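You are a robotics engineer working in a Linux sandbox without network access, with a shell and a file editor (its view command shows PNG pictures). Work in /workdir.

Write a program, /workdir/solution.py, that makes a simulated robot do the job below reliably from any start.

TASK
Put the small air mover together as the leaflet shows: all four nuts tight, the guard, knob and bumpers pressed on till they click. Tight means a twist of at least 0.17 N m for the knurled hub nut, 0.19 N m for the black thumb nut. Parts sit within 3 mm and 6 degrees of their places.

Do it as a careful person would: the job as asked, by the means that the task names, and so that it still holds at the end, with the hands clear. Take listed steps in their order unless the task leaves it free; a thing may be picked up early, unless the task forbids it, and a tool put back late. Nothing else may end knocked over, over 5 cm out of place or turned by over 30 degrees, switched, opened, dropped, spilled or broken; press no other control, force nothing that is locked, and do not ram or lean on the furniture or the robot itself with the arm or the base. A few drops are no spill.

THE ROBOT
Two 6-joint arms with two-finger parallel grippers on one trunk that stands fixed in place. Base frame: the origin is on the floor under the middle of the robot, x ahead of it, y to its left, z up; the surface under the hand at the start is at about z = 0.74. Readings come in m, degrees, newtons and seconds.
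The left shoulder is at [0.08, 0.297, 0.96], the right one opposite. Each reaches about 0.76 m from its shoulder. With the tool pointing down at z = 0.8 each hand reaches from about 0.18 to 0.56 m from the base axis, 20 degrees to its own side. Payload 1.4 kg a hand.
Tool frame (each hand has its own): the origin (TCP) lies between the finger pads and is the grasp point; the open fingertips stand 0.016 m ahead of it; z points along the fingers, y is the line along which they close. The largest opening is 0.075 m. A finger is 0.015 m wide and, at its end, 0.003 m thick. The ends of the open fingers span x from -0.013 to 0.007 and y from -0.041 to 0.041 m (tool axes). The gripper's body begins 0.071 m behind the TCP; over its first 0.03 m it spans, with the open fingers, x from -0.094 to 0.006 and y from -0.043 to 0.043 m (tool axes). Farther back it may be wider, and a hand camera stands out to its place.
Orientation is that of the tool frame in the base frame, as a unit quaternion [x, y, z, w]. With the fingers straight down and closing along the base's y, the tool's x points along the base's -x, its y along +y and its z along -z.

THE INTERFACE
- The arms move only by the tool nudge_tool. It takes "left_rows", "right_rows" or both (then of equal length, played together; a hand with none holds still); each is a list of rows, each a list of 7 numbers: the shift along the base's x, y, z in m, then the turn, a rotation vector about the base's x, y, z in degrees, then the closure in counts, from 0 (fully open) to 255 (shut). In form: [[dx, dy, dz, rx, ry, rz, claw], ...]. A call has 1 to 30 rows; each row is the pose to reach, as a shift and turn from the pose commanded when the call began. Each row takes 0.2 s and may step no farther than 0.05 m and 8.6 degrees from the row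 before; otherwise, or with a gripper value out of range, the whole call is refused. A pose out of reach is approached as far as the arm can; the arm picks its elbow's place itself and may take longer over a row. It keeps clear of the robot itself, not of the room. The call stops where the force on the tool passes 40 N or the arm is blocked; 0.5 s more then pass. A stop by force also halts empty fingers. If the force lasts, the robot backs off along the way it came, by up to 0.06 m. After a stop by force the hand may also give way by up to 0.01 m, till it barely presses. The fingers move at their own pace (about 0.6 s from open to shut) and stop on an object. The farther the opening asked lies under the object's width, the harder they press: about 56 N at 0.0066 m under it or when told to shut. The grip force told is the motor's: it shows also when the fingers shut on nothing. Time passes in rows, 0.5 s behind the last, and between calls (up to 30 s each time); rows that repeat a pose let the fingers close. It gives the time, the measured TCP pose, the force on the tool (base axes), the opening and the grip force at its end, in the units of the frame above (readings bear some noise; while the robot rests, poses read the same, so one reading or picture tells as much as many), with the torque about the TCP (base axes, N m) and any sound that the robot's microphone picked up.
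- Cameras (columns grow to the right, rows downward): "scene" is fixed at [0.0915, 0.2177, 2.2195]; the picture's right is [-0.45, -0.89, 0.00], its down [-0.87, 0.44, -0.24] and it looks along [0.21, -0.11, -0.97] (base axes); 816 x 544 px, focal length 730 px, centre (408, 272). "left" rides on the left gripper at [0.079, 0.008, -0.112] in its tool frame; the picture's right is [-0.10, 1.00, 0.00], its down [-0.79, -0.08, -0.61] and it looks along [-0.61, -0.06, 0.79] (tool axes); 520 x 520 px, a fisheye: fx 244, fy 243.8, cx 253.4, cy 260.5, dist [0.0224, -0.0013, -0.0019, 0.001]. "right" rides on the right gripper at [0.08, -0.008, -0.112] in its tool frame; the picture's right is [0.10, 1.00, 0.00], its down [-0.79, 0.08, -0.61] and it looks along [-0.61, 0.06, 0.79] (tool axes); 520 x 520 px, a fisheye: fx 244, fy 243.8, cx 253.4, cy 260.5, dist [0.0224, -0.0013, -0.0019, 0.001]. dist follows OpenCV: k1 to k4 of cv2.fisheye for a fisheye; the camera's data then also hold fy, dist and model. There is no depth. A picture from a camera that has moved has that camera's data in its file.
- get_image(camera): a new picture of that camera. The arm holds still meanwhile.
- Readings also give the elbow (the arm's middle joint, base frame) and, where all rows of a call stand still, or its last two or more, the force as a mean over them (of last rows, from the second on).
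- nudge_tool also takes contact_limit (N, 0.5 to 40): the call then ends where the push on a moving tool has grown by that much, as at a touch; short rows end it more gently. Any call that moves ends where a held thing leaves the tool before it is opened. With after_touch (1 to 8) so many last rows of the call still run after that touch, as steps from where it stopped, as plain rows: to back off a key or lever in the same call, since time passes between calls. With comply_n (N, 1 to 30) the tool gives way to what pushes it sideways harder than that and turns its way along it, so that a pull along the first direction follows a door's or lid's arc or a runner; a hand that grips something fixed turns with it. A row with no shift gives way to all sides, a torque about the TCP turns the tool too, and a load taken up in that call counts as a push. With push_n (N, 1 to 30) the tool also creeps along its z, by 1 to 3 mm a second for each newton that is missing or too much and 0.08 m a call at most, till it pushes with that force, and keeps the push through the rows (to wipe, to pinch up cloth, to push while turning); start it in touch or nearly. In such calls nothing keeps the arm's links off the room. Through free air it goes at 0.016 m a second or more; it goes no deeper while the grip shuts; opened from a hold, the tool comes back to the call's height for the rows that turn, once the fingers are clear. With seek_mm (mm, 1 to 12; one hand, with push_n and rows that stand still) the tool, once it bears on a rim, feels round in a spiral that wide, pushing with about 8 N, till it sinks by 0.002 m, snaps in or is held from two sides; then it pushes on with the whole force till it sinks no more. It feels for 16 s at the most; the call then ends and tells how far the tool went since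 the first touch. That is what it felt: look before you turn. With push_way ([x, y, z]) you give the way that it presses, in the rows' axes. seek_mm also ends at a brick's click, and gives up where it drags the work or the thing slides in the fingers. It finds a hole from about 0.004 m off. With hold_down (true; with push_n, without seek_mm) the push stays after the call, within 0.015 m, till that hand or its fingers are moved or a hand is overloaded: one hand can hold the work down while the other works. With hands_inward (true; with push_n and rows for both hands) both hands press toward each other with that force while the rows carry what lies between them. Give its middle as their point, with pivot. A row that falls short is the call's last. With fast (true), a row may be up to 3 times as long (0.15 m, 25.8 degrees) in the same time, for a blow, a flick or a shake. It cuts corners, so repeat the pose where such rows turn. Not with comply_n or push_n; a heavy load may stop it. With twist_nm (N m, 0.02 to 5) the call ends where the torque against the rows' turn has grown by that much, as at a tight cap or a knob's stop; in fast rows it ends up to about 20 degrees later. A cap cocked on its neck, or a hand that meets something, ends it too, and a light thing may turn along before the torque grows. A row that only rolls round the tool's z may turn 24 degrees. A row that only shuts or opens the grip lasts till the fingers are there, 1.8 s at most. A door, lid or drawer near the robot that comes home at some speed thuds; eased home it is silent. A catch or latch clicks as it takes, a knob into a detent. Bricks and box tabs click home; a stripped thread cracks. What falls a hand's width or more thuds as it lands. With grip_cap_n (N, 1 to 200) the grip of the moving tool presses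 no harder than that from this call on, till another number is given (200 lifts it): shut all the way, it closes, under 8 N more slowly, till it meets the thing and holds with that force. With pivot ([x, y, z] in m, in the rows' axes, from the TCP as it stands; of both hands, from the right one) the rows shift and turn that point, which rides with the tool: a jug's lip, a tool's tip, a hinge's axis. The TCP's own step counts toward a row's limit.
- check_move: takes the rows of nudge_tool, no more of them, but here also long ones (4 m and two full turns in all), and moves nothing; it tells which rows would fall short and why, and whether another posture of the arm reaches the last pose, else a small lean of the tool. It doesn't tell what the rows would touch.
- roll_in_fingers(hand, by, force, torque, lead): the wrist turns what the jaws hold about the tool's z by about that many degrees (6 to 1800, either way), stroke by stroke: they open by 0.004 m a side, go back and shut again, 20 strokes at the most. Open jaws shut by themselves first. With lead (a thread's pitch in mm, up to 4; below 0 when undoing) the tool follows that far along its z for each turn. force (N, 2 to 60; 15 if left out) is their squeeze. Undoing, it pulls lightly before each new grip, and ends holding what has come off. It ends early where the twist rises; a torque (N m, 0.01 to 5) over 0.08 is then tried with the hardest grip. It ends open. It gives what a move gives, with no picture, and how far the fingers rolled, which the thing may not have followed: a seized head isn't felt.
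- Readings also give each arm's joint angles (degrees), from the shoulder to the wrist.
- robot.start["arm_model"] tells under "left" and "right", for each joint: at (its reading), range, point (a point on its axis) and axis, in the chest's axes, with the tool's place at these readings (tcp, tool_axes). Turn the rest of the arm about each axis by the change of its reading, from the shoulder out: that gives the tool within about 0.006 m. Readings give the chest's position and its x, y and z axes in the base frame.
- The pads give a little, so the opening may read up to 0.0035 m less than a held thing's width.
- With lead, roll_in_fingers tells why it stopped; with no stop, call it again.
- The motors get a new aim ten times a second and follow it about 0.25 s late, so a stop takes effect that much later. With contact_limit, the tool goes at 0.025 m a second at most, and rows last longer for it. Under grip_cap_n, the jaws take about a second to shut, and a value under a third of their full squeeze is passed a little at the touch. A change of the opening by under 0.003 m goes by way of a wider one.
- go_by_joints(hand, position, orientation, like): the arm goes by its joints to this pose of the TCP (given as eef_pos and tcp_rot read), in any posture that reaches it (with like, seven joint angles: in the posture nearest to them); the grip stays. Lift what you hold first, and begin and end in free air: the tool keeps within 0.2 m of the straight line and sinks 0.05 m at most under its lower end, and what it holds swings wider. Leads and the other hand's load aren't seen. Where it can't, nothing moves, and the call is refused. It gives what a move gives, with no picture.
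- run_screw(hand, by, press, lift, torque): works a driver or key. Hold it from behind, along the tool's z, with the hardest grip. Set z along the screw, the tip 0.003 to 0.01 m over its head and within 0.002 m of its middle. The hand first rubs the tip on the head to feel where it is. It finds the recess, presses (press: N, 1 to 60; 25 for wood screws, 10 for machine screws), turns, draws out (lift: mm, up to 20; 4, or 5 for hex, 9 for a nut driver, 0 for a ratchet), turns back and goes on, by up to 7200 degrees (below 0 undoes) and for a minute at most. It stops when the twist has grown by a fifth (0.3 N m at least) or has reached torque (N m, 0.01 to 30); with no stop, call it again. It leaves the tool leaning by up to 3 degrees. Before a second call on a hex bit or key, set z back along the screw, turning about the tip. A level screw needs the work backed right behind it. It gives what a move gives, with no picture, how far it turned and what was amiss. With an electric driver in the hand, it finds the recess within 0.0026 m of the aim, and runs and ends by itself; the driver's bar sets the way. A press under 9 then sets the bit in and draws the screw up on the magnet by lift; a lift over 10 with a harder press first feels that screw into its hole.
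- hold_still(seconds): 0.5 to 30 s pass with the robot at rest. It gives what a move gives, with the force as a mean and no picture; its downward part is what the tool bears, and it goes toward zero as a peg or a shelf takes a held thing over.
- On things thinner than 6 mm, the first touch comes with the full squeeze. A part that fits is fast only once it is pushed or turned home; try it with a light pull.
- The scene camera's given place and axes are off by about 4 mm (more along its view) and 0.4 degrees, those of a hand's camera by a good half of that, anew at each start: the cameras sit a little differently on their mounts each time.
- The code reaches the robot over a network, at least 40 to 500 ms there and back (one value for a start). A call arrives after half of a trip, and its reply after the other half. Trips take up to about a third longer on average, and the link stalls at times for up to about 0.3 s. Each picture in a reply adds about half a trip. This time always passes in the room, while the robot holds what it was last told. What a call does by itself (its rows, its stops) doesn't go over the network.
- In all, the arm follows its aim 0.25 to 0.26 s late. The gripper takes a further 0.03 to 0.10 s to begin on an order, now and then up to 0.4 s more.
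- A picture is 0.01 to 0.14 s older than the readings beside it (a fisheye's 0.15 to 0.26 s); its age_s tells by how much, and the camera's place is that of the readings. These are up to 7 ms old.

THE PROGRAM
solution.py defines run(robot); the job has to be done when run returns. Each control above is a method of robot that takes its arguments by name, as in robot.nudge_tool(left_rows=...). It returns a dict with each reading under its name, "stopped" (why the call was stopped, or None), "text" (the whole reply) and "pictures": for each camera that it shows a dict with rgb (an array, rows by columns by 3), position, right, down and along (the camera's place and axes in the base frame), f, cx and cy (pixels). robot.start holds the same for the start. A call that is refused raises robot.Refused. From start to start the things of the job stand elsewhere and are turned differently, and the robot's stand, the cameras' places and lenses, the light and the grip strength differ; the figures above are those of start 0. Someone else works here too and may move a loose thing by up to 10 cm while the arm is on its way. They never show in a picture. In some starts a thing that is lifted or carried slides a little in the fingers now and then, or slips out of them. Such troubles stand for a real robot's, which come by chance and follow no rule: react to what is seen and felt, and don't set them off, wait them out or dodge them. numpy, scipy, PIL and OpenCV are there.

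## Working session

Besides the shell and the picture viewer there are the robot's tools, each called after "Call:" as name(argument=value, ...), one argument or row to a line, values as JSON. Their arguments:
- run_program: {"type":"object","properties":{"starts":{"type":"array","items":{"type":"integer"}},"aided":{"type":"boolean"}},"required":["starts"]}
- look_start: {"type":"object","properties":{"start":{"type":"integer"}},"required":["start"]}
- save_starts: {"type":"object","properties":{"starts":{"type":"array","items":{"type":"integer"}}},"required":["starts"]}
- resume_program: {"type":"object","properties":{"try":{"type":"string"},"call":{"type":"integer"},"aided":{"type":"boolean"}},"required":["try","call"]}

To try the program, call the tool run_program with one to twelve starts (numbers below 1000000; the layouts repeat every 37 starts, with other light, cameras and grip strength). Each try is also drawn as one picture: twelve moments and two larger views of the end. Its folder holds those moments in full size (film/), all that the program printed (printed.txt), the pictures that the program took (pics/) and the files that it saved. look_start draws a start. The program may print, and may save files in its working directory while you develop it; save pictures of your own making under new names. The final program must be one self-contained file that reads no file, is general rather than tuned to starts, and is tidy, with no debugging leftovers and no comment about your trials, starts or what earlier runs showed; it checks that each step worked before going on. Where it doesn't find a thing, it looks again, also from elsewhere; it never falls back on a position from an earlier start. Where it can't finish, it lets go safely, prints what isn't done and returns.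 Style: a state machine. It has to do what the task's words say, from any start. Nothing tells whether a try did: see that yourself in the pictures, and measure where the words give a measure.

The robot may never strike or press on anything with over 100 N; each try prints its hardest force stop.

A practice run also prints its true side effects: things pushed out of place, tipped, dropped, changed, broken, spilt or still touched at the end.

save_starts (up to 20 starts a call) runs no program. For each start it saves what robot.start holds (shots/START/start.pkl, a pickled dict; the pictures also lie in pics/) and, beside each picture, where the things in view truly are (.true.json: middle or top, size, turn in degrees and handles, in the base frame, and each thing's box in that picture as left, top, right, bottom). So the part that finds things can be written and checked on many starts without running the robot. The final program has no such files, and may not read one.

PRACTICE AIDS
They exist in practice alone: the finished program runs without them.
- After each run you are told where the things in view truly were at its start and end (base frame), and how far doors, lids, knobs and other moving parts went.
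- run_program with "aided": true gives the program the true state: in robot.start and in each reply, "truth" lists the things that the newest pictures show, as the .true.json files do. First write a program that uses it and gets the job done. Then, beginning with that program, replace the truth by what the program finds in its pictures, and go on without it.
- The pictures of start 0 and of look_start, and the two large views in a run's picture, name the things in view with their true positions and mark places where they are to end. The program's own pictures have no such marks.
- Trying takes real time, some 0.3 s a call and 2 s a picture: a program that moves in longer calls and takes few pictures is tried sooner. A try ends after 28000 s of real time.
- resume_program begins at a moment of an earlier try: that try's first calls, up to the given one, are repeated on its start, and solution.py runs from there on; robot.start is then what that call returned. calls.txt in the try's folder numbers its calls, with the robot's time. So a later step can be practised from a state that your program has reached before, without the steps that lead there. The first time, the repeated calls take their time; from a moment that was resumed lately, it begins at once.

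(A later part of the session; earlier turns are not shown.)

```bash
cd /workdir; cat src/c_vision.py src/e_find.py
```

```text
# ---------------------------------------------------------------- pictures

class Picture:
    """A fisheye picture, with its colours taken relative to the table top."""

    def __init__(self, data):
        self.focal = np.array([data['f'], data['fy']])
        self.centre = np.array([data['cx'], data['cy']])
        self.bend = np.r_[np.array(data['dist'])[::-1], 1]
        u, _, v = np.linalg.svd(np.array([data['right'], data['down'], data['along']]).T)
        self.told = frame(u @ v, data['position'])
        self.rgb = data['rgb'].astype(np.float32)
        height, width = self.rgb.shape[:2]
        self.valid = cv2.circle(np.zeros((height, width), np.uint8), (width // 2, height // 2), 275, 1, -1)
        self.valid[:3] = self.valid[-3:] = self.valid[:, :3] = self.valid[:, -3:] = 0
        self.pose, self.colour, self.mask = None, None, None

    def project(self, points):
        local = (points - self.pose[:3, 3]) @ self.pose[:3, :3]
        r = norm(local[..., :2]) + 1e-12
        angle = np.arctan2(r, local[..., 2])
        return self.centre + self.focal * local[..., :2] * (angle * np.polyval(self.bend, angle ** 2) / r)[..., None]

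    def rays(self, pixels):
        flat = (pixels - self.centre) / self.focal
        angle = r = norm(flat) + 1e-12
        for _ in range(4):
            angle = r / np.polyval(self.bend, angle ** 2)
        return np.c_[flat * (np.sin(angle) / r)[:, None], np.cos(angle)] @ self.pose[:3, :3].T

    def sample(self, image, pixels):
        grid = pixels.astype(np.float32).reshape(len(pixels), -1, 2)
        values = cv2.remap(image, grid, None, cv2.INTER_LINEAR)
        return values.reshape(pixels.shape[:-1] + image.shape[2:])

    def cast(self, bodies, rays):
        """For each ray the depth, the index of the body met (-1: the table) and its colour."""
        eye = self.pose[:3, 3]
        depth = np.minimum((TABLE - eye[2]) / np.minimum(rays[:, 2], -1e-3), FAR - 1)
        who, colour = np.full(len(rays), -1), np.ones((len(rays), 3))
        for k, body in enumerate(bodies):
            T = body.pose
            origin, local = (eye - T[:3, 3]) @ T[:3, :3], rays @ T[:3, :3]
            to_middle = body.shape.middle - origin
            near = np.flatnonzero(to_middle @ to_middle - np.maximum(local @ to_middle, 0) ** 2 < body.shape.radius ** 2)
            if len(near):
                t, paint = body.shape.cast(origin[None], local[near])
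                first = t < depth[near]
                depth[near[first]], who[near[first]], colour[near[first]] = t[first], k, paint[first]
        return depth, who, colour

    def uncovered(self, bodies):
        """A quarter-size mask of the pixels that none of these bodies covers."""
        key = [id(b) for b in bodies]
        if self.mask is None or self.mask[0] != key:
            mask = self.valid[::4, ::4].copy()
            mask[rows, columns] = self.cast(bodies, self.rays(np.c_[columns, rows] * 4))[1] < 0
            self.mask = key, cv2.erode(mask, np.ones((3, 3)))
        return self.mask[1]

    def balance(self, bodies, fallback):
        """Finds the table's colour among the pixels that should show bare table, and returns it."""
        pixels = np.argwhere(self.valid[::8, ::8])[:, ::-1] * 8
        rays = self.rays(pixels)
        depth, who, _ = self.cast(bodies, rays)
        x, y, _ = (self.pose[:3, 3] + rays * depth[:, None]).T
        seen = self.rgb[pixels[:, 1], pixels[:, 0]][(who < 0) & (x > 0.36) & (x < 0.68) & (np.abs(y) < 0.55)]
        grey = fallback
        if len(seen) > 60:
            logs = np.log(seen + 4)
            marks = np.c_[(logs - logs.mean(1, keepdims=True)) / 0.03, logs.mean(1) / 0.25]
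            alike = norm(marks[::4, None] - marks) < 1
            grey = np.median(seen[alike[alike.sum(1).argmax()]], 0)
        self.colour = (self.rgb / grey).astype(np.float32)
        return grey

    def edges(self, body, bodies):
        """The body's edge points that should show, their pixels and normals, and the colour step across them."""
        T, eye = body.pose, self.pose[:3, 3]
        points, tangents = body.shape.edges((eye - T[:3, 3]) @ T[:3, :3])
        points, tangents = carried(T, points), tangents @ T[:3, :3].T
        pixels = self.project(points)
        keep = self.sample(self.valid, pixels) > 0
        points, tangents, pixels = points[keep], tangents[keep], pixels[keep]
        along = (self.project(points + 1e-4 * tangents) - pixels) / 1e-4
        normals = along[:, ::-1] * [-1, 1] / (norm(along)[:, None] + 1e-12)
        probes = np.vstack([pixels + k * normals for k in (0.15, -0.15, 1, -1)])
        depth, _, colour = self.cast(bodies, self.rays(probes))
        depth, colour, distance = depth.reshape(4, -1), colour.reshape(4, -1, 3), norm(points - eye)
        step = colour[2] - colour[3]
        keep = ((depth[:2].min(0) > distance - 4 * MM) & (depth[:2].max(0) > distance - 0.8 * MM)
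                & (np.abs(step).max(1) > 0.15) & (np.abs(step - colour[0] + colour[1]).max(1) < 0.05)
                & (norm(along) * distance / self.focal[0] > 0.25))
        return points[keep], pixels[keep], normals[keep], step[keep]

    def peaks(self, pixels, normals, step, reach):
        """Where along each normal the picture has a colour step like the expected one, and how clearly."""
        offsets = np.arange(-reach - 1, reach + 1.01, 0.5)
        wanted = step - 0.8 * step.mean(1, keepdims=True)
        line = pixels[:, None] + offsets[:, None] * normals[:, None]
        beside = normals[:, None, ::-1] * [0.8, -0.8]
        colours = sum(self.sample(self.colour, line + k * beside) for k in (-1, 0, 1)) / 3
        slope = np.einsum('nsc,nc->ns', colours[:, 2:] - colours[:, :-2], wanted) / (step * wanted).sum(1)[:, None]
        slope *= self.sample(self.valid, line[:, 1:-1])
        left, middle, right = slope[:, :-2], slope[:, 1:-1], slope[:, 2:]
        top = (middle >= left) & (middle > right) & (middle > 0.05)
        where = offsets[2:-2] + top * 0.25 * (left - right) / np.where(top, left - 2 * middle + right, -1)
        return where, top * np.minimum(middle / 0.2, 1)

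    def slopes(self, points, pixels, normals, origin):
        """How far the pixels move along their normals for a shift and a turn (about the origin) of the points."""
        g = np.stack([((self.project(points + 1e-5 * e) - pixels) * normals).sum(1) / 1e-5 for e in np.eye(3)], 1)
        return np.c_[g, np.cross(points - origin, g)]


def matched(where, strength, expected, blur):
    """The peak that each edge point most likely belongs to, and the trust in that."""
    weight = strength * np.exp(-0.5 * ((where - expected[:, None]) / blur) ** 2)
    total = weight.sum(1)
    return (weight * where).sum(1) / (total + 1e-9), total / (total + 0.15)


# ---------------------------------------------------------------- what is believed about the world

def spread(shift, turns):
    """A covariance from the deviations of a shift (mm) and a turn (degrees)."""
    return np.diag(np.r_[np.broadcast_to(shift, 3) * MM, np.broadcast_to(turns, 3) * DEG] ** 2)


class Body:
    """A part, a camera or the fingers: placed relative to a parent (or the room), with six error states."""

    def __init__(self, kind, shape, parent, local):
        self.kind, self.shape, self.parent, self.local = kind, shape, parent, local
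        self.slot, self.seen = None, False
        self.match, self.shown = 0.0, 0

    @property
    def pose(self):
        return self.local if self.parent is None else self.parent.pose @ self.local

    @property
    def place(self):
        return self.pose[:3, 3]

    @property
    def root(self):
        """The thing on the table, or in a hand, that this one sits on."""
        return self.parent.root if isinstance(self.parent, Body) else self

    def distance(self, points):
        """How far these points of the room lie from the body, up to 0.03 m."""
        T, room = self.pose, np.full(points.shape[:-1], 0.03)
        near = (np.abs(points - carried(T, self.shape.middle[None])[0]) < self.shape.radius + 0.03).all(-1)
        if near.any():
            room[near] = self.shape.distance((points[near] - T[:3, 3]) @ T[:3, :3])
        return room

    def model_error(self, eye):
        """What a fit cannot tell, as the model is not exact: above all, how far away a small thing is."""
        depth = np.r_[self.place - eye, 0, 0, 0] * 0.25 * MM / self.shape.radius
        return spread(0.25, 0.2) + np.outer(depth, depth)

    def sensitivity(self):
        return np.eye(6) if self.parent is None else both(self.parent.pose[:3, :3])

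    def correct(self, step):
        self.local = nudged(self.local, step)


class Belief:
    """A Kalman filter over the error states of the arms and all bodies, updated by fitting edges."""

    WIDE = ((16, (8, 6, 4, 3)), (8, (3, 2, 1.5)), (4, (1.5, 1, 0.8)), (3, (0.8, 0.8)))
    NARROW = ((7, (3, 2, 1.5)), (3, (1.2, 0.8, 0.8)))

    def __init__(self):
        self.nodes, self.P = [], np.zeros((0, 0))

    def add(self, node, covariance):
        n, k = len(self.P), len(covariance)
        node.slot = slice(n, n + k)
        self.P = np.pad(self.P, (0, k))
        self.P[node.slot, node.slot] = covariance
        self.nodes.append(node)
        return node

    def reset(self, body, parent, pose, covariance):
        body.parent, body.local = parent, pose if parent is None else inverse(parent.pose) @ pose
        self.P[body.slot] = self.P[:, body.slot] = 0
        self.P[body.slot, body.slot] = covariance

    def saved(self):
        return self.P.copy(), [dict(vars(node)) for node in self.nodes]

    def restore(self, saved):
        self.P = saved[0].copy()
        for node, values in zip(self.nodes, saved[1]):
            vars(node).update(values)

    def loosen(self, body, covariance):
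        self.P[body.slot, body.slot] += covariance

    def motion(self, node, point):
        """How the node shifts at that point, and turns, with each error state."""
        H = np.zeros((6, len(self.P)))
        while node is not None:
            H[:, node.slot] += lever(point - node.pose[:3, 3]) @ node.sensitivity()
            node = node.parent
        return H

    def correct(self, step):
        for node in self.nodes:
            if step[node.slot].any():
                node.correct(step[node.slot])

    def fit(self, picture, camera, subjects, bodies, schedule, hopeless=0.0, start=None):
        """Moves all estimates so that the subjects' edges meet the picture's; all bodies may hide them."""
        done, P = np.zeros(len(self.P)) if start is None else start, self.P
        self.correct(done)
        for reach, blurs in schedule:
            picture.pose = camera.pose
            terms = []
            for body in subjects:
                points, pixels, normals, step = picture.edges(body, bodies)
                body.shown = len(points) if len(points) >= 6 else 0
                if body.shown:
                    terms.append((body, picture.slopes(points, pixels, normals, body.place),
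                                  *picture.peaks(pixels, normals, step, reach)))
            if not terms:
                break
            eye = self.motion(camera, camera.place)
            H = np.vstack([self.motion(b, b.place) - lever(b.place - camera.place) @ eye for b, *_ in terms])
            S = H @ self.P @ H.T + linalg.block_diag(*[b.model_error(camera.place) for b, *_ in terms])
            here = H @ done
            move, information, pull = np.zeros(len(H)), np.zeros_like(S), np.zeros(len(H))
            for blur in np.repeat(blurs, 3):
                for k, (body, J, where, strength) in enumerate(terms):
                    own = slice(6 * k, 6 * k + 6)
                    found, trust = matched(where, strength, J @ move[own], blur)
                    weighted = J.T * trust / (2 * blur * blur)
                    information[own, own], pull[own], body.match = weighted @ J, weighted @ found, trust.mean()
                gain = inverse(np.eye(len(S)) + information @ S)
                force = gain @ (pull + information @ here)
                move = S @ force - here
            total = self.P @ H.T @ force
            self.correct(total - done)
            done, P = total, self.P - self.P @ H.T @ gain @ information @ H @ self.P
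            if joint_match(subjects)[0] < hopeless:
                break
        picture.pose = camera.pose
        self.P = (P + P.T) / 2


def joint_match(bodies):
    """The share of these bodies' edge points that the last fit found, and their number."""
    shown = sum(b.shown for b in bodies)
    return sum(b.match * b.shown for b in bodies) / max(shown, 1), shown


# ---------------------------------------------------------------- finding things in a picture

# The paint that gives each thing away, and the height and radius (mm) of the blob that it makes.
BLOBS = {'lower': ('orange', 22, 85), 'upper': ('orange', 35, 85), 'impeller': ('white', 14, 64),
         'guard': ('black', 6, 54), 'stand': ('black', 45, 26), 'capacitor': ('green', 20, 16),
         'knob': ('yellow', 10, 14), 'hub nut': ('brass', 7, 12), 'mount': ('blue', 7, 10),
         'nut': ('black', 8, 13), 'motor': ('steel', 15, 30), 'bumper': ('grey', 6, 11)}
# The turn after which a thing looks and fits the same again; round things are not listed.
PERIOD = {'lower': 360 * DEG, 'upper': 360 * DEG, 'knob': 360 * DEG, 'motor': 120 * DEG,
          'grille': 180 * DEG, 'stand': 180 * DEG}


def tints(colour):
    """Hue and saturation as three channels that sum to nought, plus a little of the brightness."""
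    grey = colour.mean(-1, keepdims=True) + 0.12
    return ((colour + 0.12) / grey - 1 + 0.2 * np.log(grey / 1.12)).astype(np.float32)


def saturation(tint):
    return norm(tint - tint.mean(-1, keepdims=True))


class Chart:
    """A picture laid onto a level plane, without the things already known: it suggests where a thing may be."""

    def __init__(self, picture, bodies, kind):
        paint, height, radius = BLOBS[kind]
        self.picture, self.paint = picture, paint
        self.cell = np.clip(radius / 5, 2.5, 6) * MM
        self.radius = radius * MM / self.cell
        eye = picture.pose[:3, 3]
        x, y = np.arange(0.16, 0.86, self.cell), eye[1] + np.arange(-0.4, 0.4, self.cell)
        self.points = np.stack(np.meshgrid(x, y, [TABLE + height * MM], indexing='ij'), -1)[:, :, 0]
        pixels = picture.project(self.points)
        self.open = picture.sample(picture.uncovered(bodies), pixels / 4) * (norm(self.points - eye) < 0.46)
        self.tint = tints(picture.sample(picture.colour, pixels))
        self.bare = (saturation(self.tint) < 0.07) & (np.abs(self.tint.mean(-1)) < 0.15)

    def blurred(self, values, width):
        weights = self.open.astype(np.float32)
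        blur = lambda image: cv2.GaussianBlur(image.astype(np.float32), (0, 0), width * self.radius)
        return blur(values * weights) / (blur(weights) + 0.02)

    def blobs(self, count):
        """The cells where the paint stands out most from bare table round it."""
        if self.paint in ('steel', 'white'):
            grey = self.tint.mean(-1)
            like = 4 * np.abs(grey - self.blurred(grey, 0.25)) * (saturation(self.tint) < 0.15)
        else:
            wanted = tints(np.mean(PAINT[self.paint], 0))
            wanted = wanted if saturation(wanted) > 0.1 else np.full(3, -0.1)
            along = self.tint @ wanted / norm(wanted)
            like = np.clip(along - 0.8 * norm(self.tint - along[..., None] * wanted / norm(wanted)), -0.1, None)
            like = np.minimum(like, 1.3 * norm(wanted) + 0.1)
        score = (self.blurred(like, 0.55) - self.blurred(like, 1.6)) * np.minimum(self.blurred(self.bare, 2), 0.35)
        score *= cv2.GaussianBlur(self.open.astype(np.float32), (0, 0), 0.55 * self.radius) > 0.55
        cells = np.argwhere((score == ndimage.maximum_filter(score, int(2 * self.radius))) & (score > 0.005))
        return cells[np.argsort(-score[tuple(cells.T)])[:count]]

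    def best_shift(self, group, cell):
        """Slides a drawing of the group round this cell; returns how well it fits at best, and the shift."""
        size, slack = int(1.9 * self.radius), int(0.7 * self.radius)
        window = np.stack(np.meshgrid(*[np.arange(-size, size + 1)] * 2, [0], indexing='ij'), -1)[:, :, 0]
        rays = (self.points[tuple(cell)] + window * self.cell - self.picture.pose[:3, 3]).reshape(-1, 3)
        drawn = tints(self.picture.cast(group, rays / norm(rays)[:, None])[2]).reshape(window.shape)
        around = lambda image: cv2.getRectSubPix(
            image.astype(np.float32), (2 * (size + slack) + 1,) * 2, (float(cell[1]), float(cell[0])))
        seen = [around(self.tint[..., k] * self.open) for k in range(3)] + [around(self.open)]
        weights = [2 * drawn[..., k] for k in range(3)] + [-norm(drawn) ** 2]
        gain = sum(cv2.matchTemplate(a, np.ascontiguousarray(b), cv2.TM_CCORR) for a, b in zip(seen, weights))
        return gain.max(), np.r_[np.array(np.unravel_index(gain.argmax(), gain.shape)) - slack, 0] * self.cell

    def guesses(self, group, cell):
        """Poses in which the group's first thing may stand at this blob."""
        thing, before = group[0], group[0].local
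        spot = upright(*self.points[tuple(cell)][:2], TABLE)
        if thing.kind not in PERIOD or thing.kind == 'knob':
            return [spot]
        tried = []
        for yaw in np.arange(0, PERIOD[thing.kind] - DEG, 20 * DEG):
            thing.local = spot @ upright(0, 0, 0, yaw)
            gain, shift = (1, 0) if self.paint == 'steel' else self.best_shift(group, cell)
            if gain > 0:
                tried.append((gain, shifted(thing.local, shift)))
        thing.local = before
        return [pose for _, pose in sorted(tried, key=lambda t: -t[0])[:6 if self.paint == 'steel' else 3]]


def colour_errors(picture, group, bodies):
    """How far the group's hue and its brightness, against the table beside it, are from the model's."""
    corners = picture.project(np.vstack([carried(b.pose, b.shape.points) for b in group]))
    low, high = corners.min(0), corners.max(0)
    pixels = np.stack(np.meshgrid(*np.linspace(1.4 * low - 0.4 * high, 1.4 * high - 0.4 * low, 28).T), -1).reshape(-1, 2)
    pixels = pixels[picture.sample(picture.valid, pixels) > 0]
    if len(pixels) < 50:
        return np.full(2, np.inf)
    _, who, drawn = picture.cast(bodies, picture.rays(pixels))
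    seen = picture.sample(picture.colour, pixels)
    own = np.isin(who, [bodies.index(b) for b in group])
    table = (who < 0) & (saturation(tints(seen)) < 0.12)
    if own.sum() < 30 or table.sum() < 30:
        return np.full(2, np.inf)
    off = np.median(tints(seen[own] / np.median(seen[table], 0)) - tints(drawn[own]), 0)
    return np.array([saturation(off), abs(off.mean()) / 0.2])


def pointer_turn(picture, knob, bodies):
    """How far the dark line on the knob is turned from the model's y axis, if it shows clearly."""
    angles = np.arange(-180, 180, 2) * DEG
    radii = np.arange(4.5, 11.1, 1) * MM
    points = np.stack(np.broadcast_arrays(-np.outer(np.sin(angles), radii), np.outer(np.cos(angles), radii),
                                          knob.shape.high[2]), -1)
    pixels = picture.project(carried(knob.pose, points.reshape(-1, 3)))
    clear = (picture.cast(bodies, picture.rays(pixels))[1] == bodies.index(knob)) & (picture.sample(picture.valid, pixels) > 0)
    light = picture.sample(picture.colour, pixels)[:, :2].mean(1).reshape(len(angles), -1)
    dark = np.median(1 - light / (ndimage.median_filter(light, (35, 1), mode='wrap') + 0.05), 1)
    dark = ndimage.gaussian_filter1d(dark, 2, mode='wrap')
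    k = dark.argmax()
    rival = np.roll(dark, -k)[15:-15].max()
    return angles[k] if clear.mean() > 0.85 and dark[k] - rival > 0.05 else None
```

```bash
cd /workdir; cat src/b_shapes.py dev/harness.py
```

```text
# ---------------------------------------------------------------- solid models

# Colours relative to the table top: the top face and the side face.
PAINT = {
    'orange': ((1.5, 0.8, 0.4), (1.0, 0.45, 0.16)),
    'black': ((0.45, 0.45, 0.47), (0.22, 0.22, 0.23)),
    'finger': ((0.3, 0.3, 0.3), (0.3, 0.3, 0.3)),
    'steel': ((1.25, 1.25, 1.25), (0.75, 0.75, 0.75)),
    'white': ((1.5, 1.48, 1.38), (0.95, 0.92, 0.85)),
    'blue': ((0.35, 0.55, 1.1), (0.12, 0.25, 0.6)),
    'grey': ((0.86, 0.88, 0.94), (0.5, 0.51, 0.55)),
    'yellow': ((1.5, 1.3, 0.45), (1.0, 0.8, 0.15)),
    'brass': ((0.8, 0.6, 0.2), (0.7, 0.5, 0.15)),
    'green': ((0.4, 0.85, 0.6), (0.25, 0.58, 0.38)),
    'wood': ((1.15, 0.85, 0.52), (0.85, 0.58, 0.32)),
    'label': ((1.6, 1.6, 1.45), (1.6, 1.6, 1.45)),
}
FAR = 9.0


@dataclass
class Tube:
    """An upright cylinder, with or without a bore, or an arc of one (mm, degrees)."""
    paint: str
    centre: tuple
    radius: float
    z: tuple
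    bore: float = 0.0
    arc: tuple = (0, 360)


@dataclass
class Block:
    """A box, turned about the z axis; with other spans at its top, a wedge (mm, degrees)."""
    paint: str
    x: tuple
    y: tuple
    z: tuple
    yaw: float = 0.0
    top: tuple = None

    def corners(self):
        spans = [(self.x, self.y), self.top or (self.x, self.y)]
        points = [[(x[i], y[j], z) for i, j in ((0, 0), (1, 0), (1, 1), (0, 1))] for (x, y), z in zip(spans, self.z)]
        return np.array(points) * MM @ about(2, self.yaw * DEG).T


class Shape:
    """Tubes and blocks that rays can be cast at, with points along their edges."""

    def __init__(self, pieces, step=4 * MM):
        tubes = [p for p in pieces if isinstance(p, Tube)]
        blocks = [p for p in pieces if isinstance(p, Block)]
        self.tubes = np.array([[*t.centre, t.radius, *t.z, t.bore] for t in tubes]).reshape(-1, 6) * MM
        self.arcs = np.array([t.arc for t in tubes]).reshape(-1, 2) * DEG
        self.colours = np.array([[*PAINT[p.paint], PAINT[p.paint][1]] for p in tubes + blocks])
        self.colours[:len(tubes), 2][self.tubes[:, 5] < 20 * MM] *= 0.4
        points, tangents, flanks, planes = [], [], [], []

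        def spread(length, least):
            n = max(least, int(length / step))
            return (np.arange(n) + 0.5) / max(n, 1)

        for k, ((x, y, radius, z0, z1, bore), (a0, a1)) in enumerate(zip(self.tubes, self.arcs)):
            for r, z in itertools.product([radius, bore] if bore else [radius], (z0, z1)):
                a = a0 + (a1 - a0) * spread(r * (a1 - a0), 24 if r > 8 * MM else 12)
                points.append(np.c_[x + r * np.cos(a), y + r * np.sin(a), z + 0 * a])
                tangents.append(np.c_[-np.sin(a), np.cos(a), 0 * a])
            flanks += [(k, z0 + f * (z1 - z0), side) for f in spread(z1 - z0, 0) for side in (1, -1)]
        for block in blocks:
            low, high = block.corners()
            low_next, high_next = np.roll(low, -1, 0), np.roll(high, -1, 0)
            for p, q in zip(np.r_[low, high, low], np.r_[low_next, high_next, high]):
                f = spread(norm(q - p), int(norm(q - p) > 2 * MM))[:, None]
                points.append(p + f * (q - p))
                tangents.append(np.tile((q - p) / norm(q - p), (len(f), 1)))
            normals = np.r_[[UP, -UP], np.cross(low_next - low, high - low)]
            planes.append(np.c_[normals, (normals * np.r_[high[:1], low[:1], low]).sum(1)])
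        self.points, self.tangents = np.vstack(points), np.vstack(tangents)
        self.flanks = np.array(flanks).reshape(-1, 3)
        self.planes = np.array(planes).reshape(-1, 6, 4)
        self.low, self.high = self.points.min(0), self.points.max(0)
        self.middle = (self.low + self.high) / 2
        self.radius = norm(self.points - self.middle).max() + 2 * MM
        self.field = None

    def edges(self, eye):
        """Edge points and their tangents, with the outlines of the tubes as seen from the eye."""
        tubes = self.tubes[self.flanks[:, 0].astype(int)]
        d = eye[:2] - tubes[:, :2]
        a = np.arctan2(d[:, 1], d[:, 0]) + self.flanks[:, 2] * np.arccos(np.minimum(tubes[:, 2] / norm(d), 1))
        outline = np.c_[tubes[:, :2] + tubes[:, 2:3] * np.c_[np.cos(a), np.sin(a)], self.flanks[:, 1]]
        return np.r_[self.points, outline], np.r_[self.tangents, np.tile(UP, (len(a), 1))]

    def cast(self, origins, rays):
        """The depth at which each ray meets the shape, and the colour there."""
        rays = np.where(np.abs(rays) < 1e-9, 1e-9, rays)
        dx, dy, dz = rays.T[..., None]
        x, y, radius, z0, z1, bore = self.tubes.T
        ox, oy, oz = origins[:, :1] - x, origins[:, 1:2] - y, origins[:, 2:]
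        partial = self.arcs[:, 1] - self.arcs[:, 0] < 6.28
        a0, a1 = self.arcs[partial].T

        def hits(t, inside):
            if partial.any():
                a = np.arctan2((oy + t * dy)[:, partial], (ox + t * dx)[:, partial])
                inside[:, partial] &= (a - a0) % (2 * np.pi) < a1 - a0
            return np.where(inside & (t > 0), t, FAR)

        t = (np.where(dz < 0, z1, z0) - oz) / dz
        r2 = (ox + t * dx) ** 2 + (oy + t * dy) ** 2
        ends = hits(t, (r2 < radius ** 2) & (r2 >= bore ** 2))
        A, B, walls = dx * dx + dy * dy, ox * dx + oy * dy, []
        for r, sign in ((radius, -1), (bore, 1)):
            square = B * B - A * (ox * ox + oy * oy - r * r)
            t = (sign * np.sqrt(np.maximum(square, 0)) - B) / A
            walls.append(hits(t, (square > 0) & (oz + t * dz > z0) & (oz + t * dz < z1)))
        normals = self.planes[..., :3].transpose(1, 2, 0)
        rate = rays @ normals + 1e-30
        t = (self.planes[..., 3].T[:, None] - origins @ normals) / rate
        entry = np.where(rate < 0, t, -FAR)
        first = entry.max(0)
        first = np.where((first > 0) & (first < np.where(rate > 0, t, FAR).min(0)), first, FAR)
        depths = np.hstack([ends, np.where(entry[0] == first, first, FAR), walls[0], first, walls[1]])
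        best = depths.argmin(1)
        return depths[np.arange(len(rays)), best], self.colours[best % len(self.colours), best // len(self.colours)]

    def distance(self, points):
        """How far the points lie from the shape and from the space under it, up to 0.03 m."""
        cell, margin = 1.5 * MM, 30 * MM
        corner = self.low - [margin, margin, 0]
        if self.field is None:
            x, y, z = (np.arange(a, b + margin, cell) for a, b in zip(corner, self.high))
            origins = np.stack(np.meshgrid(x, y, [1.0], indexing='ij'), -1).reshape(-1, 3)
            heights = 1 - self.cast(origins, np.tile(-UP, (len(origins), 1)))[0].reshape(len(x), len(y))
            self.field = (ndimage.distance_transform_edt(heights[..., None] < z) * cell - cell / 2).astype(np.float32)
        index = (points - corner) / cell
        index[:, 2] = np.maximum(index[:, 2], 0)
        near = ((index >= 0) & (index <= np.array(self.field.shape) - 1)).all(1)
        result = np.full(len(points), margin)
        result[near] = np.minimum(ndimage.map_coordinates(self.field, index[near].T, order=1), margin)
        return result

    @functools.lru_cache(None)
    def footprint(self):
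        """Points on the table that cover the ground under the shape."""
        cell = np.clip(self.radius / 9, 6 * MM, 12 * MM)
        x, y = (np.linspace(a, b, 2 + int((b - a) / cell)) for a, b in zip(self.low[:2], self.high[:2]))
        points = np.stack(np.meshgrid(x, y, [0.0], indexing='ij'), -1).reshape(-1, 3)
        under = (self.distance(points) < cell / 3).reshape(len(x), len(y))
        return points[ndimage.binary_fill_holes(under).ravel()]


def polar(radius, degrees):
    return radius * np.cos(degrees * DEG), radius * np.sin(degrees * DEG)


# The shells' frames: the origin under the middle of the round wall, x toward the snout.
O = (0, 0)
PINS = [polar(42, a) for a in (90, 210, 330)]
POSTS = [polar(102, a) for a in (-5, 130, 250)]
PEGS = [polar(73, a) for a in (70, 190, 310)]
KNOB_SHAFT, SOCKET, SLOT = (70, -116), (22, -116), (126.1, 54)


def shell_walls(height):
    return [Tube('orange', O, 90, (0, height), 86, (90, 374)),
            Block('orange', (0, 134.8), (86, 90), (0, height)),
            Block('orange', (83.2, 134.8), (18, 22), (0, height))]


SHAPES = {
    'lower': Shape(
        shell_walls(42.2)
        + [Tube('orange', O, 89, (0, 5)), Block('orange', (0, 134.8), (19, 89), (0, 5)),
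           Block('orange', (9.5, 79.7), (-95.7, -40), (0, 5))]
        + [Block('orange', x, y, (0, 42.2)) for x in ((119, 123.2), (129, 133)) for y in ((21, 27.7), (80.3, 87))]
        + [Tube('orange', c, 3, (5, 29)) for c in PINS] + [Tube('steel', c, 3, (29, 31.2)) for c in PINS]
        + [Tube('orange', c, 7.7, (0, 86.2)) for c in POSTS] + [Tube('steel', c, 2.5, (86.2, 103.6)) for c in POSTS]
        + [Block('black', (2.7, 89.5), (-137.2, -94.7), (0, 14.2)),
           Block('black', (48.5, 91.6), (-137.4, -94.6), (14.2, 32)),
           Tube('black', KNOB_SHAFT, 2.5, (32, 43)), Tube('steel', KNOB_SHAFT, 2.5, (43, 44)),
           Tube('black', SOCKET, 17.8, (14.2, 32), 13.3)]),
    'upper': Shape(
        shell_walls(46.8)
        + [Tube('orange', O, 89, (43.8, 46.8), 50.7), Tube('orange', O, 55, (43.8, 60.7), 49.7),
           Block('orange', (55, 134.8), (19, 89), (43.8, 46.8)), Block('orange', (0, 56), (60, 89), (43.8, 46.8)),
           Block('label', (66.6, 129), (43.2, 69.8), (46.8, 47))]
        + [Tube('orange', c, 12.8, (43.7, 46.8), 3.5) for c in POSTS]
        + [Tube('orange', c, 3.7, (46.8, 55.3)) for c in PEGS]),
    'motor': Shape(
        [Tube('steel', O, 24.6, (0, 22.3)), Tube('steel', O, 7.6, (22.3, 27)), Tube('steel', O, 3.7, (27, 62.7))]
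        + [Tube('steel', c, 9.3, (0, 2), 4) for c in PINS]
        + [Block('steel', (20, 37), (-6.9, 6.9), (0, 2), a) for a in (90, 210, 330)]),
    'impeller': Shape([Tube('white', O, 66.4, (0, 27.8), 55.3), Tube('white', O, 65.4, (0, 3.2), 3.8),
                       Tube('white', O, 12.9, (3.2, 22.7), 3.8)]),
    'guard': Shape([Tube('black', O, 54.7, (0, 9.7)), Tube('black', O, 12.2, (9.7, 27))]),
    'mount': Shape([Tube('blue', O, 9.95, (0.2, 13.2), 4.2)]),
    'nut': Shape([Tube('black', O, 12.55, (4, 14.6), 3.1), Tube('black', O, 7.5, (0, 4), 3.1)]),
    'hub nut': Shape([Tube('brass', O, 11.75, (4.6, 13.5), 4.1), Tube('brass', O, 7, (0, 4.6), 4.1)]),
    'bumper': Shape([Tube('grey', O, 9.95, (0.2, 17))]),
    'knob': Shape([Tube('yellow', O, 13.4, (0.2, 17.4))]),
    'capacitor': Shape([Tube('green', O, 12.8, (0, 45.7)), Tube('steel', O, 10.2, (45.7, 45.8))]),
    'grille': Shape([Block('black', (-2.2, 2.2), (-28.8, 28.8), (0, 78)),
                     Block('black', (-2.2, 2.2), (-31.2, 31.2), (0, 36.2))]),
    'stand': Shape([Block('wood', (-17.8, 17.8), (-21.9, 21.9), (0, 5)),
                    Block('wood', (-11.5, -3), (-21.9, 21.9), (5, 21)),
                    Block('wood', (3, 11.5), (-21.9, 21.9), (5, 21))]),
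}
CASING = Shape([Tube('orange', O, 91, (0, 91)), Tube('orange', O, 55, (91, 105)), Block('orange', (0, 135), (18, 90), (0, 91)),
                Block('black', (2, 92), (-138, -60), (0, 62))] + [Tube('orange', c, 13, (0, 106)) for c in POSTS])

# A finger's sections in the tool's frame: z, the x of its back edge, its thickness.
FINGER = [(-68, -95, 24.4), (-53, -90, 24.2), (-11.5, -29, 7.0), (16, -7, 2.9)]


def gripper_shape(gap):
    """The fingers at this opening and the body behind them."""
    pieces = [Block('finger', (-94, 9), (-60, 60), (-100, -68))]
    for side, ((z0, x0, t0), (z1, x1, t1)) in itertools.product((1, -1), zip(FINGER, FINGER[1:])):
        y0, y1 = (sorted([side * gap / MM / 2, side * (gap / MM / 2 + t)]) for t in (t0, t1))
        pieces.append(Block('finger', (x0, 7), y0, (z0, z1), top=((x1, 7), y1)))
    shape = Shape(pieces)
    x, y, z = shape.points.T
    slanted = (x > 6.9 * MM) & (np.abs(y) > gap / 2 + 2 * MM) & (z > -62 * MM) & (np.abs(shape.tangents[:, 2]) > 0.5)
    shape.points, shape.tangents = shape.points[slanted], shape.tangents[slanted]
    return shape


def gripper_points(gap):
    """Points on the outside of the hand, in the tool's frame."""
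    z, back, thickness = np.array(FINGER).T
    points = []
    for level in (16, 12, 8, 3, -3, -10, -17, -25, -34, -43, -53, -66):
        x0, t = np.interp(level, z, back), np.interp(level, z, thickness)
        for x in np.linspace(7, x0, 3 + int((7 - x0) / 15)):
            points += [(x, side * (gap / MM / 2 + y), level) for side in (1, -1) for y in (0, t)]
    points += itertools.product(np.linspace(-94, 9, 6), np.linspace(-60, 60, 7), [-70])
    points += itertools.product((74, 96), (-19, 0, 19), (-108, -130))
    points += itertools.product((20, 40, 58), [0], [-114])
    points += itertools.product((-80, -110, -140), (-32, 0, 32), (-130, -190))
    return np.array(points) * MM


import sys,os,time,pickle,json,traceback
import numpy as np,cv2
import core as C
from models import KEY
np.set_printoptions(precision=2,suppress=True,linewidth=200)
OFFS={'lower':(22.5,-24.3),'upper':(22.2,-9.3),'motor':(0,10.3)}
REN={'cap':'capacitor','hubnut':'hub nut'}
def truth_pose(t):
    k=KEY[t['name']];k=REN.get(k,k);R=C.about(2,np.radians(t['yaw']))
    p=np.array(t['centre'])-R@np.r_[OFFS.get(k,(0,0)),0]*1e-3;p[2]=t['foot_top_z'][0]
    return k,C.frame(R,p)
class Proxy:
    def __init__(s,robot,n=0):
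        s.robot=robot;s.start=robot.start;s.Refused=robot.Refused;s.n=n;s.log=[];s.truth=robot.start.get('truth');s.t0=time.time();s.last=robot.start
        s.f=open('log.pkl','wb');pickle.dump(dict(n=n,name='start',r=robot.start),s.f)
    def __getattr__(s,name):
        if name.startswith('__'): raise AttributeError(name)
        def f(**k):
            r=getattr(s.robot,name)(**k);s.n+=1
            pickle.dump(dict(n=s.n,name=name,args=k,r=r),s.f);s.f.flush()
            if r.get('truth'): s.truth=r['truth']
            if 'clock' in r and 'left_eef_pos' in r:
                s.last=r
                h=k.get('hand') or ('left' if 'left_rows' in k else 'right')
                rows=k.get(h+'_rows');o={a:(np.round(b,3).tolist() if isinstance(b,(list,float)) else b) for a,b in k.items() if not a.endswith('rows')}
                d=f"{len(rows)}r {np.array(rows[-1][:3])*1e3} {np.linalg.norm(rows[-1][3:6]):.0f}d c{rows[-1][6]}" if rows else name
                extra=[l for l in r['text'].split('\n') if l and not l.startswith(('left','right','clock','chest','truth','{','[','  ')) and 'truth' not in l and 'stops so far' not in l]
                print(f"  #{s.n} t{r['clock']:.0f} {h[0]} {d} {o or ''} -> {np.array(r[h+'_eef_pos'])*1e3} F{np.array(r[h+'_wrist_force'])} Mz{r[h+'_wrist_torque'][2]} g{r[h+'_finger_gap']*1e3:.1f}/{r[h+'_grip_force']:.0f} {'STOP '+str(r['stopped']) if r['stopped'] else ''} {' | '.join(extra)[:400]}",flush=True)
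            return r
        return f
def overlay(p,bodies,k=2):
    im=cv2.resize(np.clip(p.rgb,0,255).astype(np.uint8)[:,:,::-1],None,fx=k,fy=k,interpolation=cv2.INTER_CUBIC)
    for b in bodies:
        pts,px,nr,st=p.edges(b,bodies)
        if not len(pts): continue
        y,w=C.matched(*p.peaks(px,nr,st,3),np.zeros(len(px)),.8)
        for q,ww in zip(px,w): cv2.circle(im,tuple(np.round(((q+.5)*k-.5)*8).astype(int)),7,(0,255,0) if ww>.5 else (255,0,255),-1,cv2.LINE_AA,3)
    return im
def hook(px,overlays=True):
    os.makedirs('ov',exist_ok=True);look=C.World.look
    def f(self,arm,*a,**k):
        p=look(self,arm,*a,**k)
        print(f"  #{px.n} look {arm.name[0]}",' '.join(f"{b.kind[:3]}{'*' if b is arm.held else ''}{b.match:.2f}/{b.shown}" for b in [arm.fingers]+self.things if b.shown>=6 and (b.match<.6 or b.kind in('lower','fingers') or b.parent is not None or C.norm(b.place-arm.pose[:3,3])<.1)),flush=True)
        if overlays: cv2.imwrite(f'ov/{px.n:03d}.jpg',overlay(p,[arm.fingers]+self.things))
        return p
    C.World.look=f
class _P(pickle.Pickler):
    def persistent_id(s,o):
        if isinstance(o,Proxy): return 'robot'
        if isinstance(o,C.Shape):
            if o is C.CASING: return 'casing'
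            for k,v in C.SHAPES.items():
                if v is o: return k
class _U(pickle.Unpickler):
    def persistent_load(s,i): return s.px if i=='robot' else C.CASING if i=='casing' else C.SHAPES[i]
def snap(px,obj,label=''):
    os.makedirs('snap',exist_ok=True)
    with open(f'snap/{px.n:04d}.pkl','wb') as f: _P(f).dump(obj)
def load(px,path):
    u=_U(open(path,'rb'));u.px=px;return u.load()
def show_truth(px,kinds=None):
    th=[(t,*truth_pose(t)) for t in px.truth or [] if t['name'] in KEY]
    low=[T for t,k,T in th if k=='lower']
    if not low: return
    L=low[0];out=[f"lower {L[:3,3]*1e3} yaw {np.degrees(C.yaw_of(L)):.0f}"]
    for t,k,T in th:
        X=C.inverse(L)@T
        if k!='lower' and C.norm(X[:2,3])<.15 and (kinds is None or k in kinds): out.append(f"{k} {X[:3,3]*1e3} yaw{np.degrees(C.yaw_of(X)):.0f} tilt{t['tilt']}")
    print('  TRUTH',' ; '.join(out),flush=True)
def wrap(main,n=0,overlays=True):
    def run(robot):
        keep=sys.stdout;sys.stdout=open('out.txt','w');px=Proxy(robot,n);hook(px,overlays)
        try: main(px)
        except Exception: traceback.print_exc(file=sys.stdout)
        print(f'END calls {px.n} real {time.time()-px.t0:.0f} cpu {time.process_time():.0f}');sys.stdout.flush();sys.stdout=keep
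        print(''.join(open('out.txt').readlines()[-3:])[-600:])
    return run
def readlog(p):
    f=open(p,'rb');L=[]
    while True:
        try: L.append(pickle.load(f))
        except (EOFError,pickle.UnpicklingError): return L
class Replay:
    class Refused(Exception): pass
    def __init__(s,folder,n=None):
        s.L=readlog(f'/workdir/runs/{folder}/log.pkl');s.k=0 if n is None else [e['n'] for e in s.L].index(n);s.start=s.L[s.k]['r']
    def __getattr__(s,name):
        if name.startswith('__'): raise AttributeError(name)
        def f(**k):
            s.k+=1;e=s.L[s.k]
            assert e['name']==name,(e['n'],e['name'],name)
            return e['r']
        return f

def start_no():
    import re
    m=re.search(r'start(\d+)',os.getcwd());return int(m.group(1)) if m else -1
def true_of(px,body):
    c=[truth_pose(t)+(t,) for t in px.truth or [] if t['name'] in KEY];c=[(C.norm(T[:3,3]-body.place),T,t) for k,T,t in c if k==body.kind]
    return min(c,key=lambda c:c[0])[1:] if c else (None,None)
class Dev(C.Assembly):
    limit=1e9;skip=False
    def step(s,state):
        px=s.robot;S=C.State
        if state in(S.CHOOSE,S.ALIGN,S.SCREW): snap(px,(s,state))
        if px.last['clock']>s.limit and state==S.CHOOSE: print('@ LIMIT');return S.FINISH
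        before=s.troubles[s.seat];seat=s.seat;n0=px.n;t0=px.last['clock'];c0=time.process_time()
        new=super().step(state)
        l=s.leg;txt=''
        if state==S.SURVEY: txt=f"unseen {[b.kind for b in s.world.unseen()]} bounds {s.world.bounds.ravel()}"
        elif new==S.REACH: txt=f"{l.part.kind} {l.arm.name[0]}{np.degrees(np.arccos(-l.hold[2,2])):.0f} cost {l.cost:.1f} from {l.part.place[:2]} to {'seat' if l.seat.base else l.seat.pose[:2,3]} dyaw {np.degrees(C.wrapped(C.yaw_of(l.seat.pose)-C.yaw_of(l.part.pose))):.0f}"
        elif state==S.GRASP: txt=f"gap {s.arm.gap*1e3:.1f}"
        elif state==S.DRAG: d=C.difference(s.shell.pose,l.seat.pose);txt=f"off {d[:2]*1e3} {np.degrees(d[5]):.0f} seen {s.shell.seen} m{s.shell.match:.2f}"
        elif state in(S.ALIGN,S.INSERT,S.RELEASE): txt=f"miss {l.seat.miss(l.part)*1e3} skew {np.degrees(l.seat.skew(l.part))} m{l.part.match:.2f}/{l.part.shown}"
        elif state==S.SCREW: txt=f"turned {seat.turned:.0f} z {seat.miss(seat.part)[2]*1e3:.1f} m{seat.part.match:.2f}"
        if state in(S.RELEASE,S.SCREW):
            p=seat.part if state==S.SCREW else l.part;T,t=true_of(px,p);L,_=true_of(px,s.shell)
            if T is not None and L is not None: X=C.inverse(L)@T;txt+=f" TRUE {X[:3,3]*1e3} yaw {np.degrees(C.yaw_of(X)):.0f} tilt {t['tilt']}"
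        bad=s.troubles[seat]>before
        print(f"@ {n0}-{px.n} t{t0:.0f}+{px.last['clock']-t0:.0f} cpu{time.process_time()-c0:.0f} {s.seat.kind} {state.name}{' BAD' if bad else ''} {txt}",flush=True)
        if s.skip and bad and state==S.RELEASE and seat.fastening=='press' and l.part.root.seen: seat.part,seat.done=l.part,True;return S.CHOOSE
        if s.skip and new==S.FINISH and state!=S.FINISH and not all(x.done for x in s.seats) and seat.kind not in('mount','motor','impeller','upper'):
            print('@ SKIP',seat.kind)
            if s.arm.held:
                s.troubles[seat]=0
                try: s.recover()
                except C.Trouble: pass
                s.finish()
                if s.arm.held: return None
            else: s.let_go(.04)
            seat.done=True;return S.CHOOSE
        return new
```

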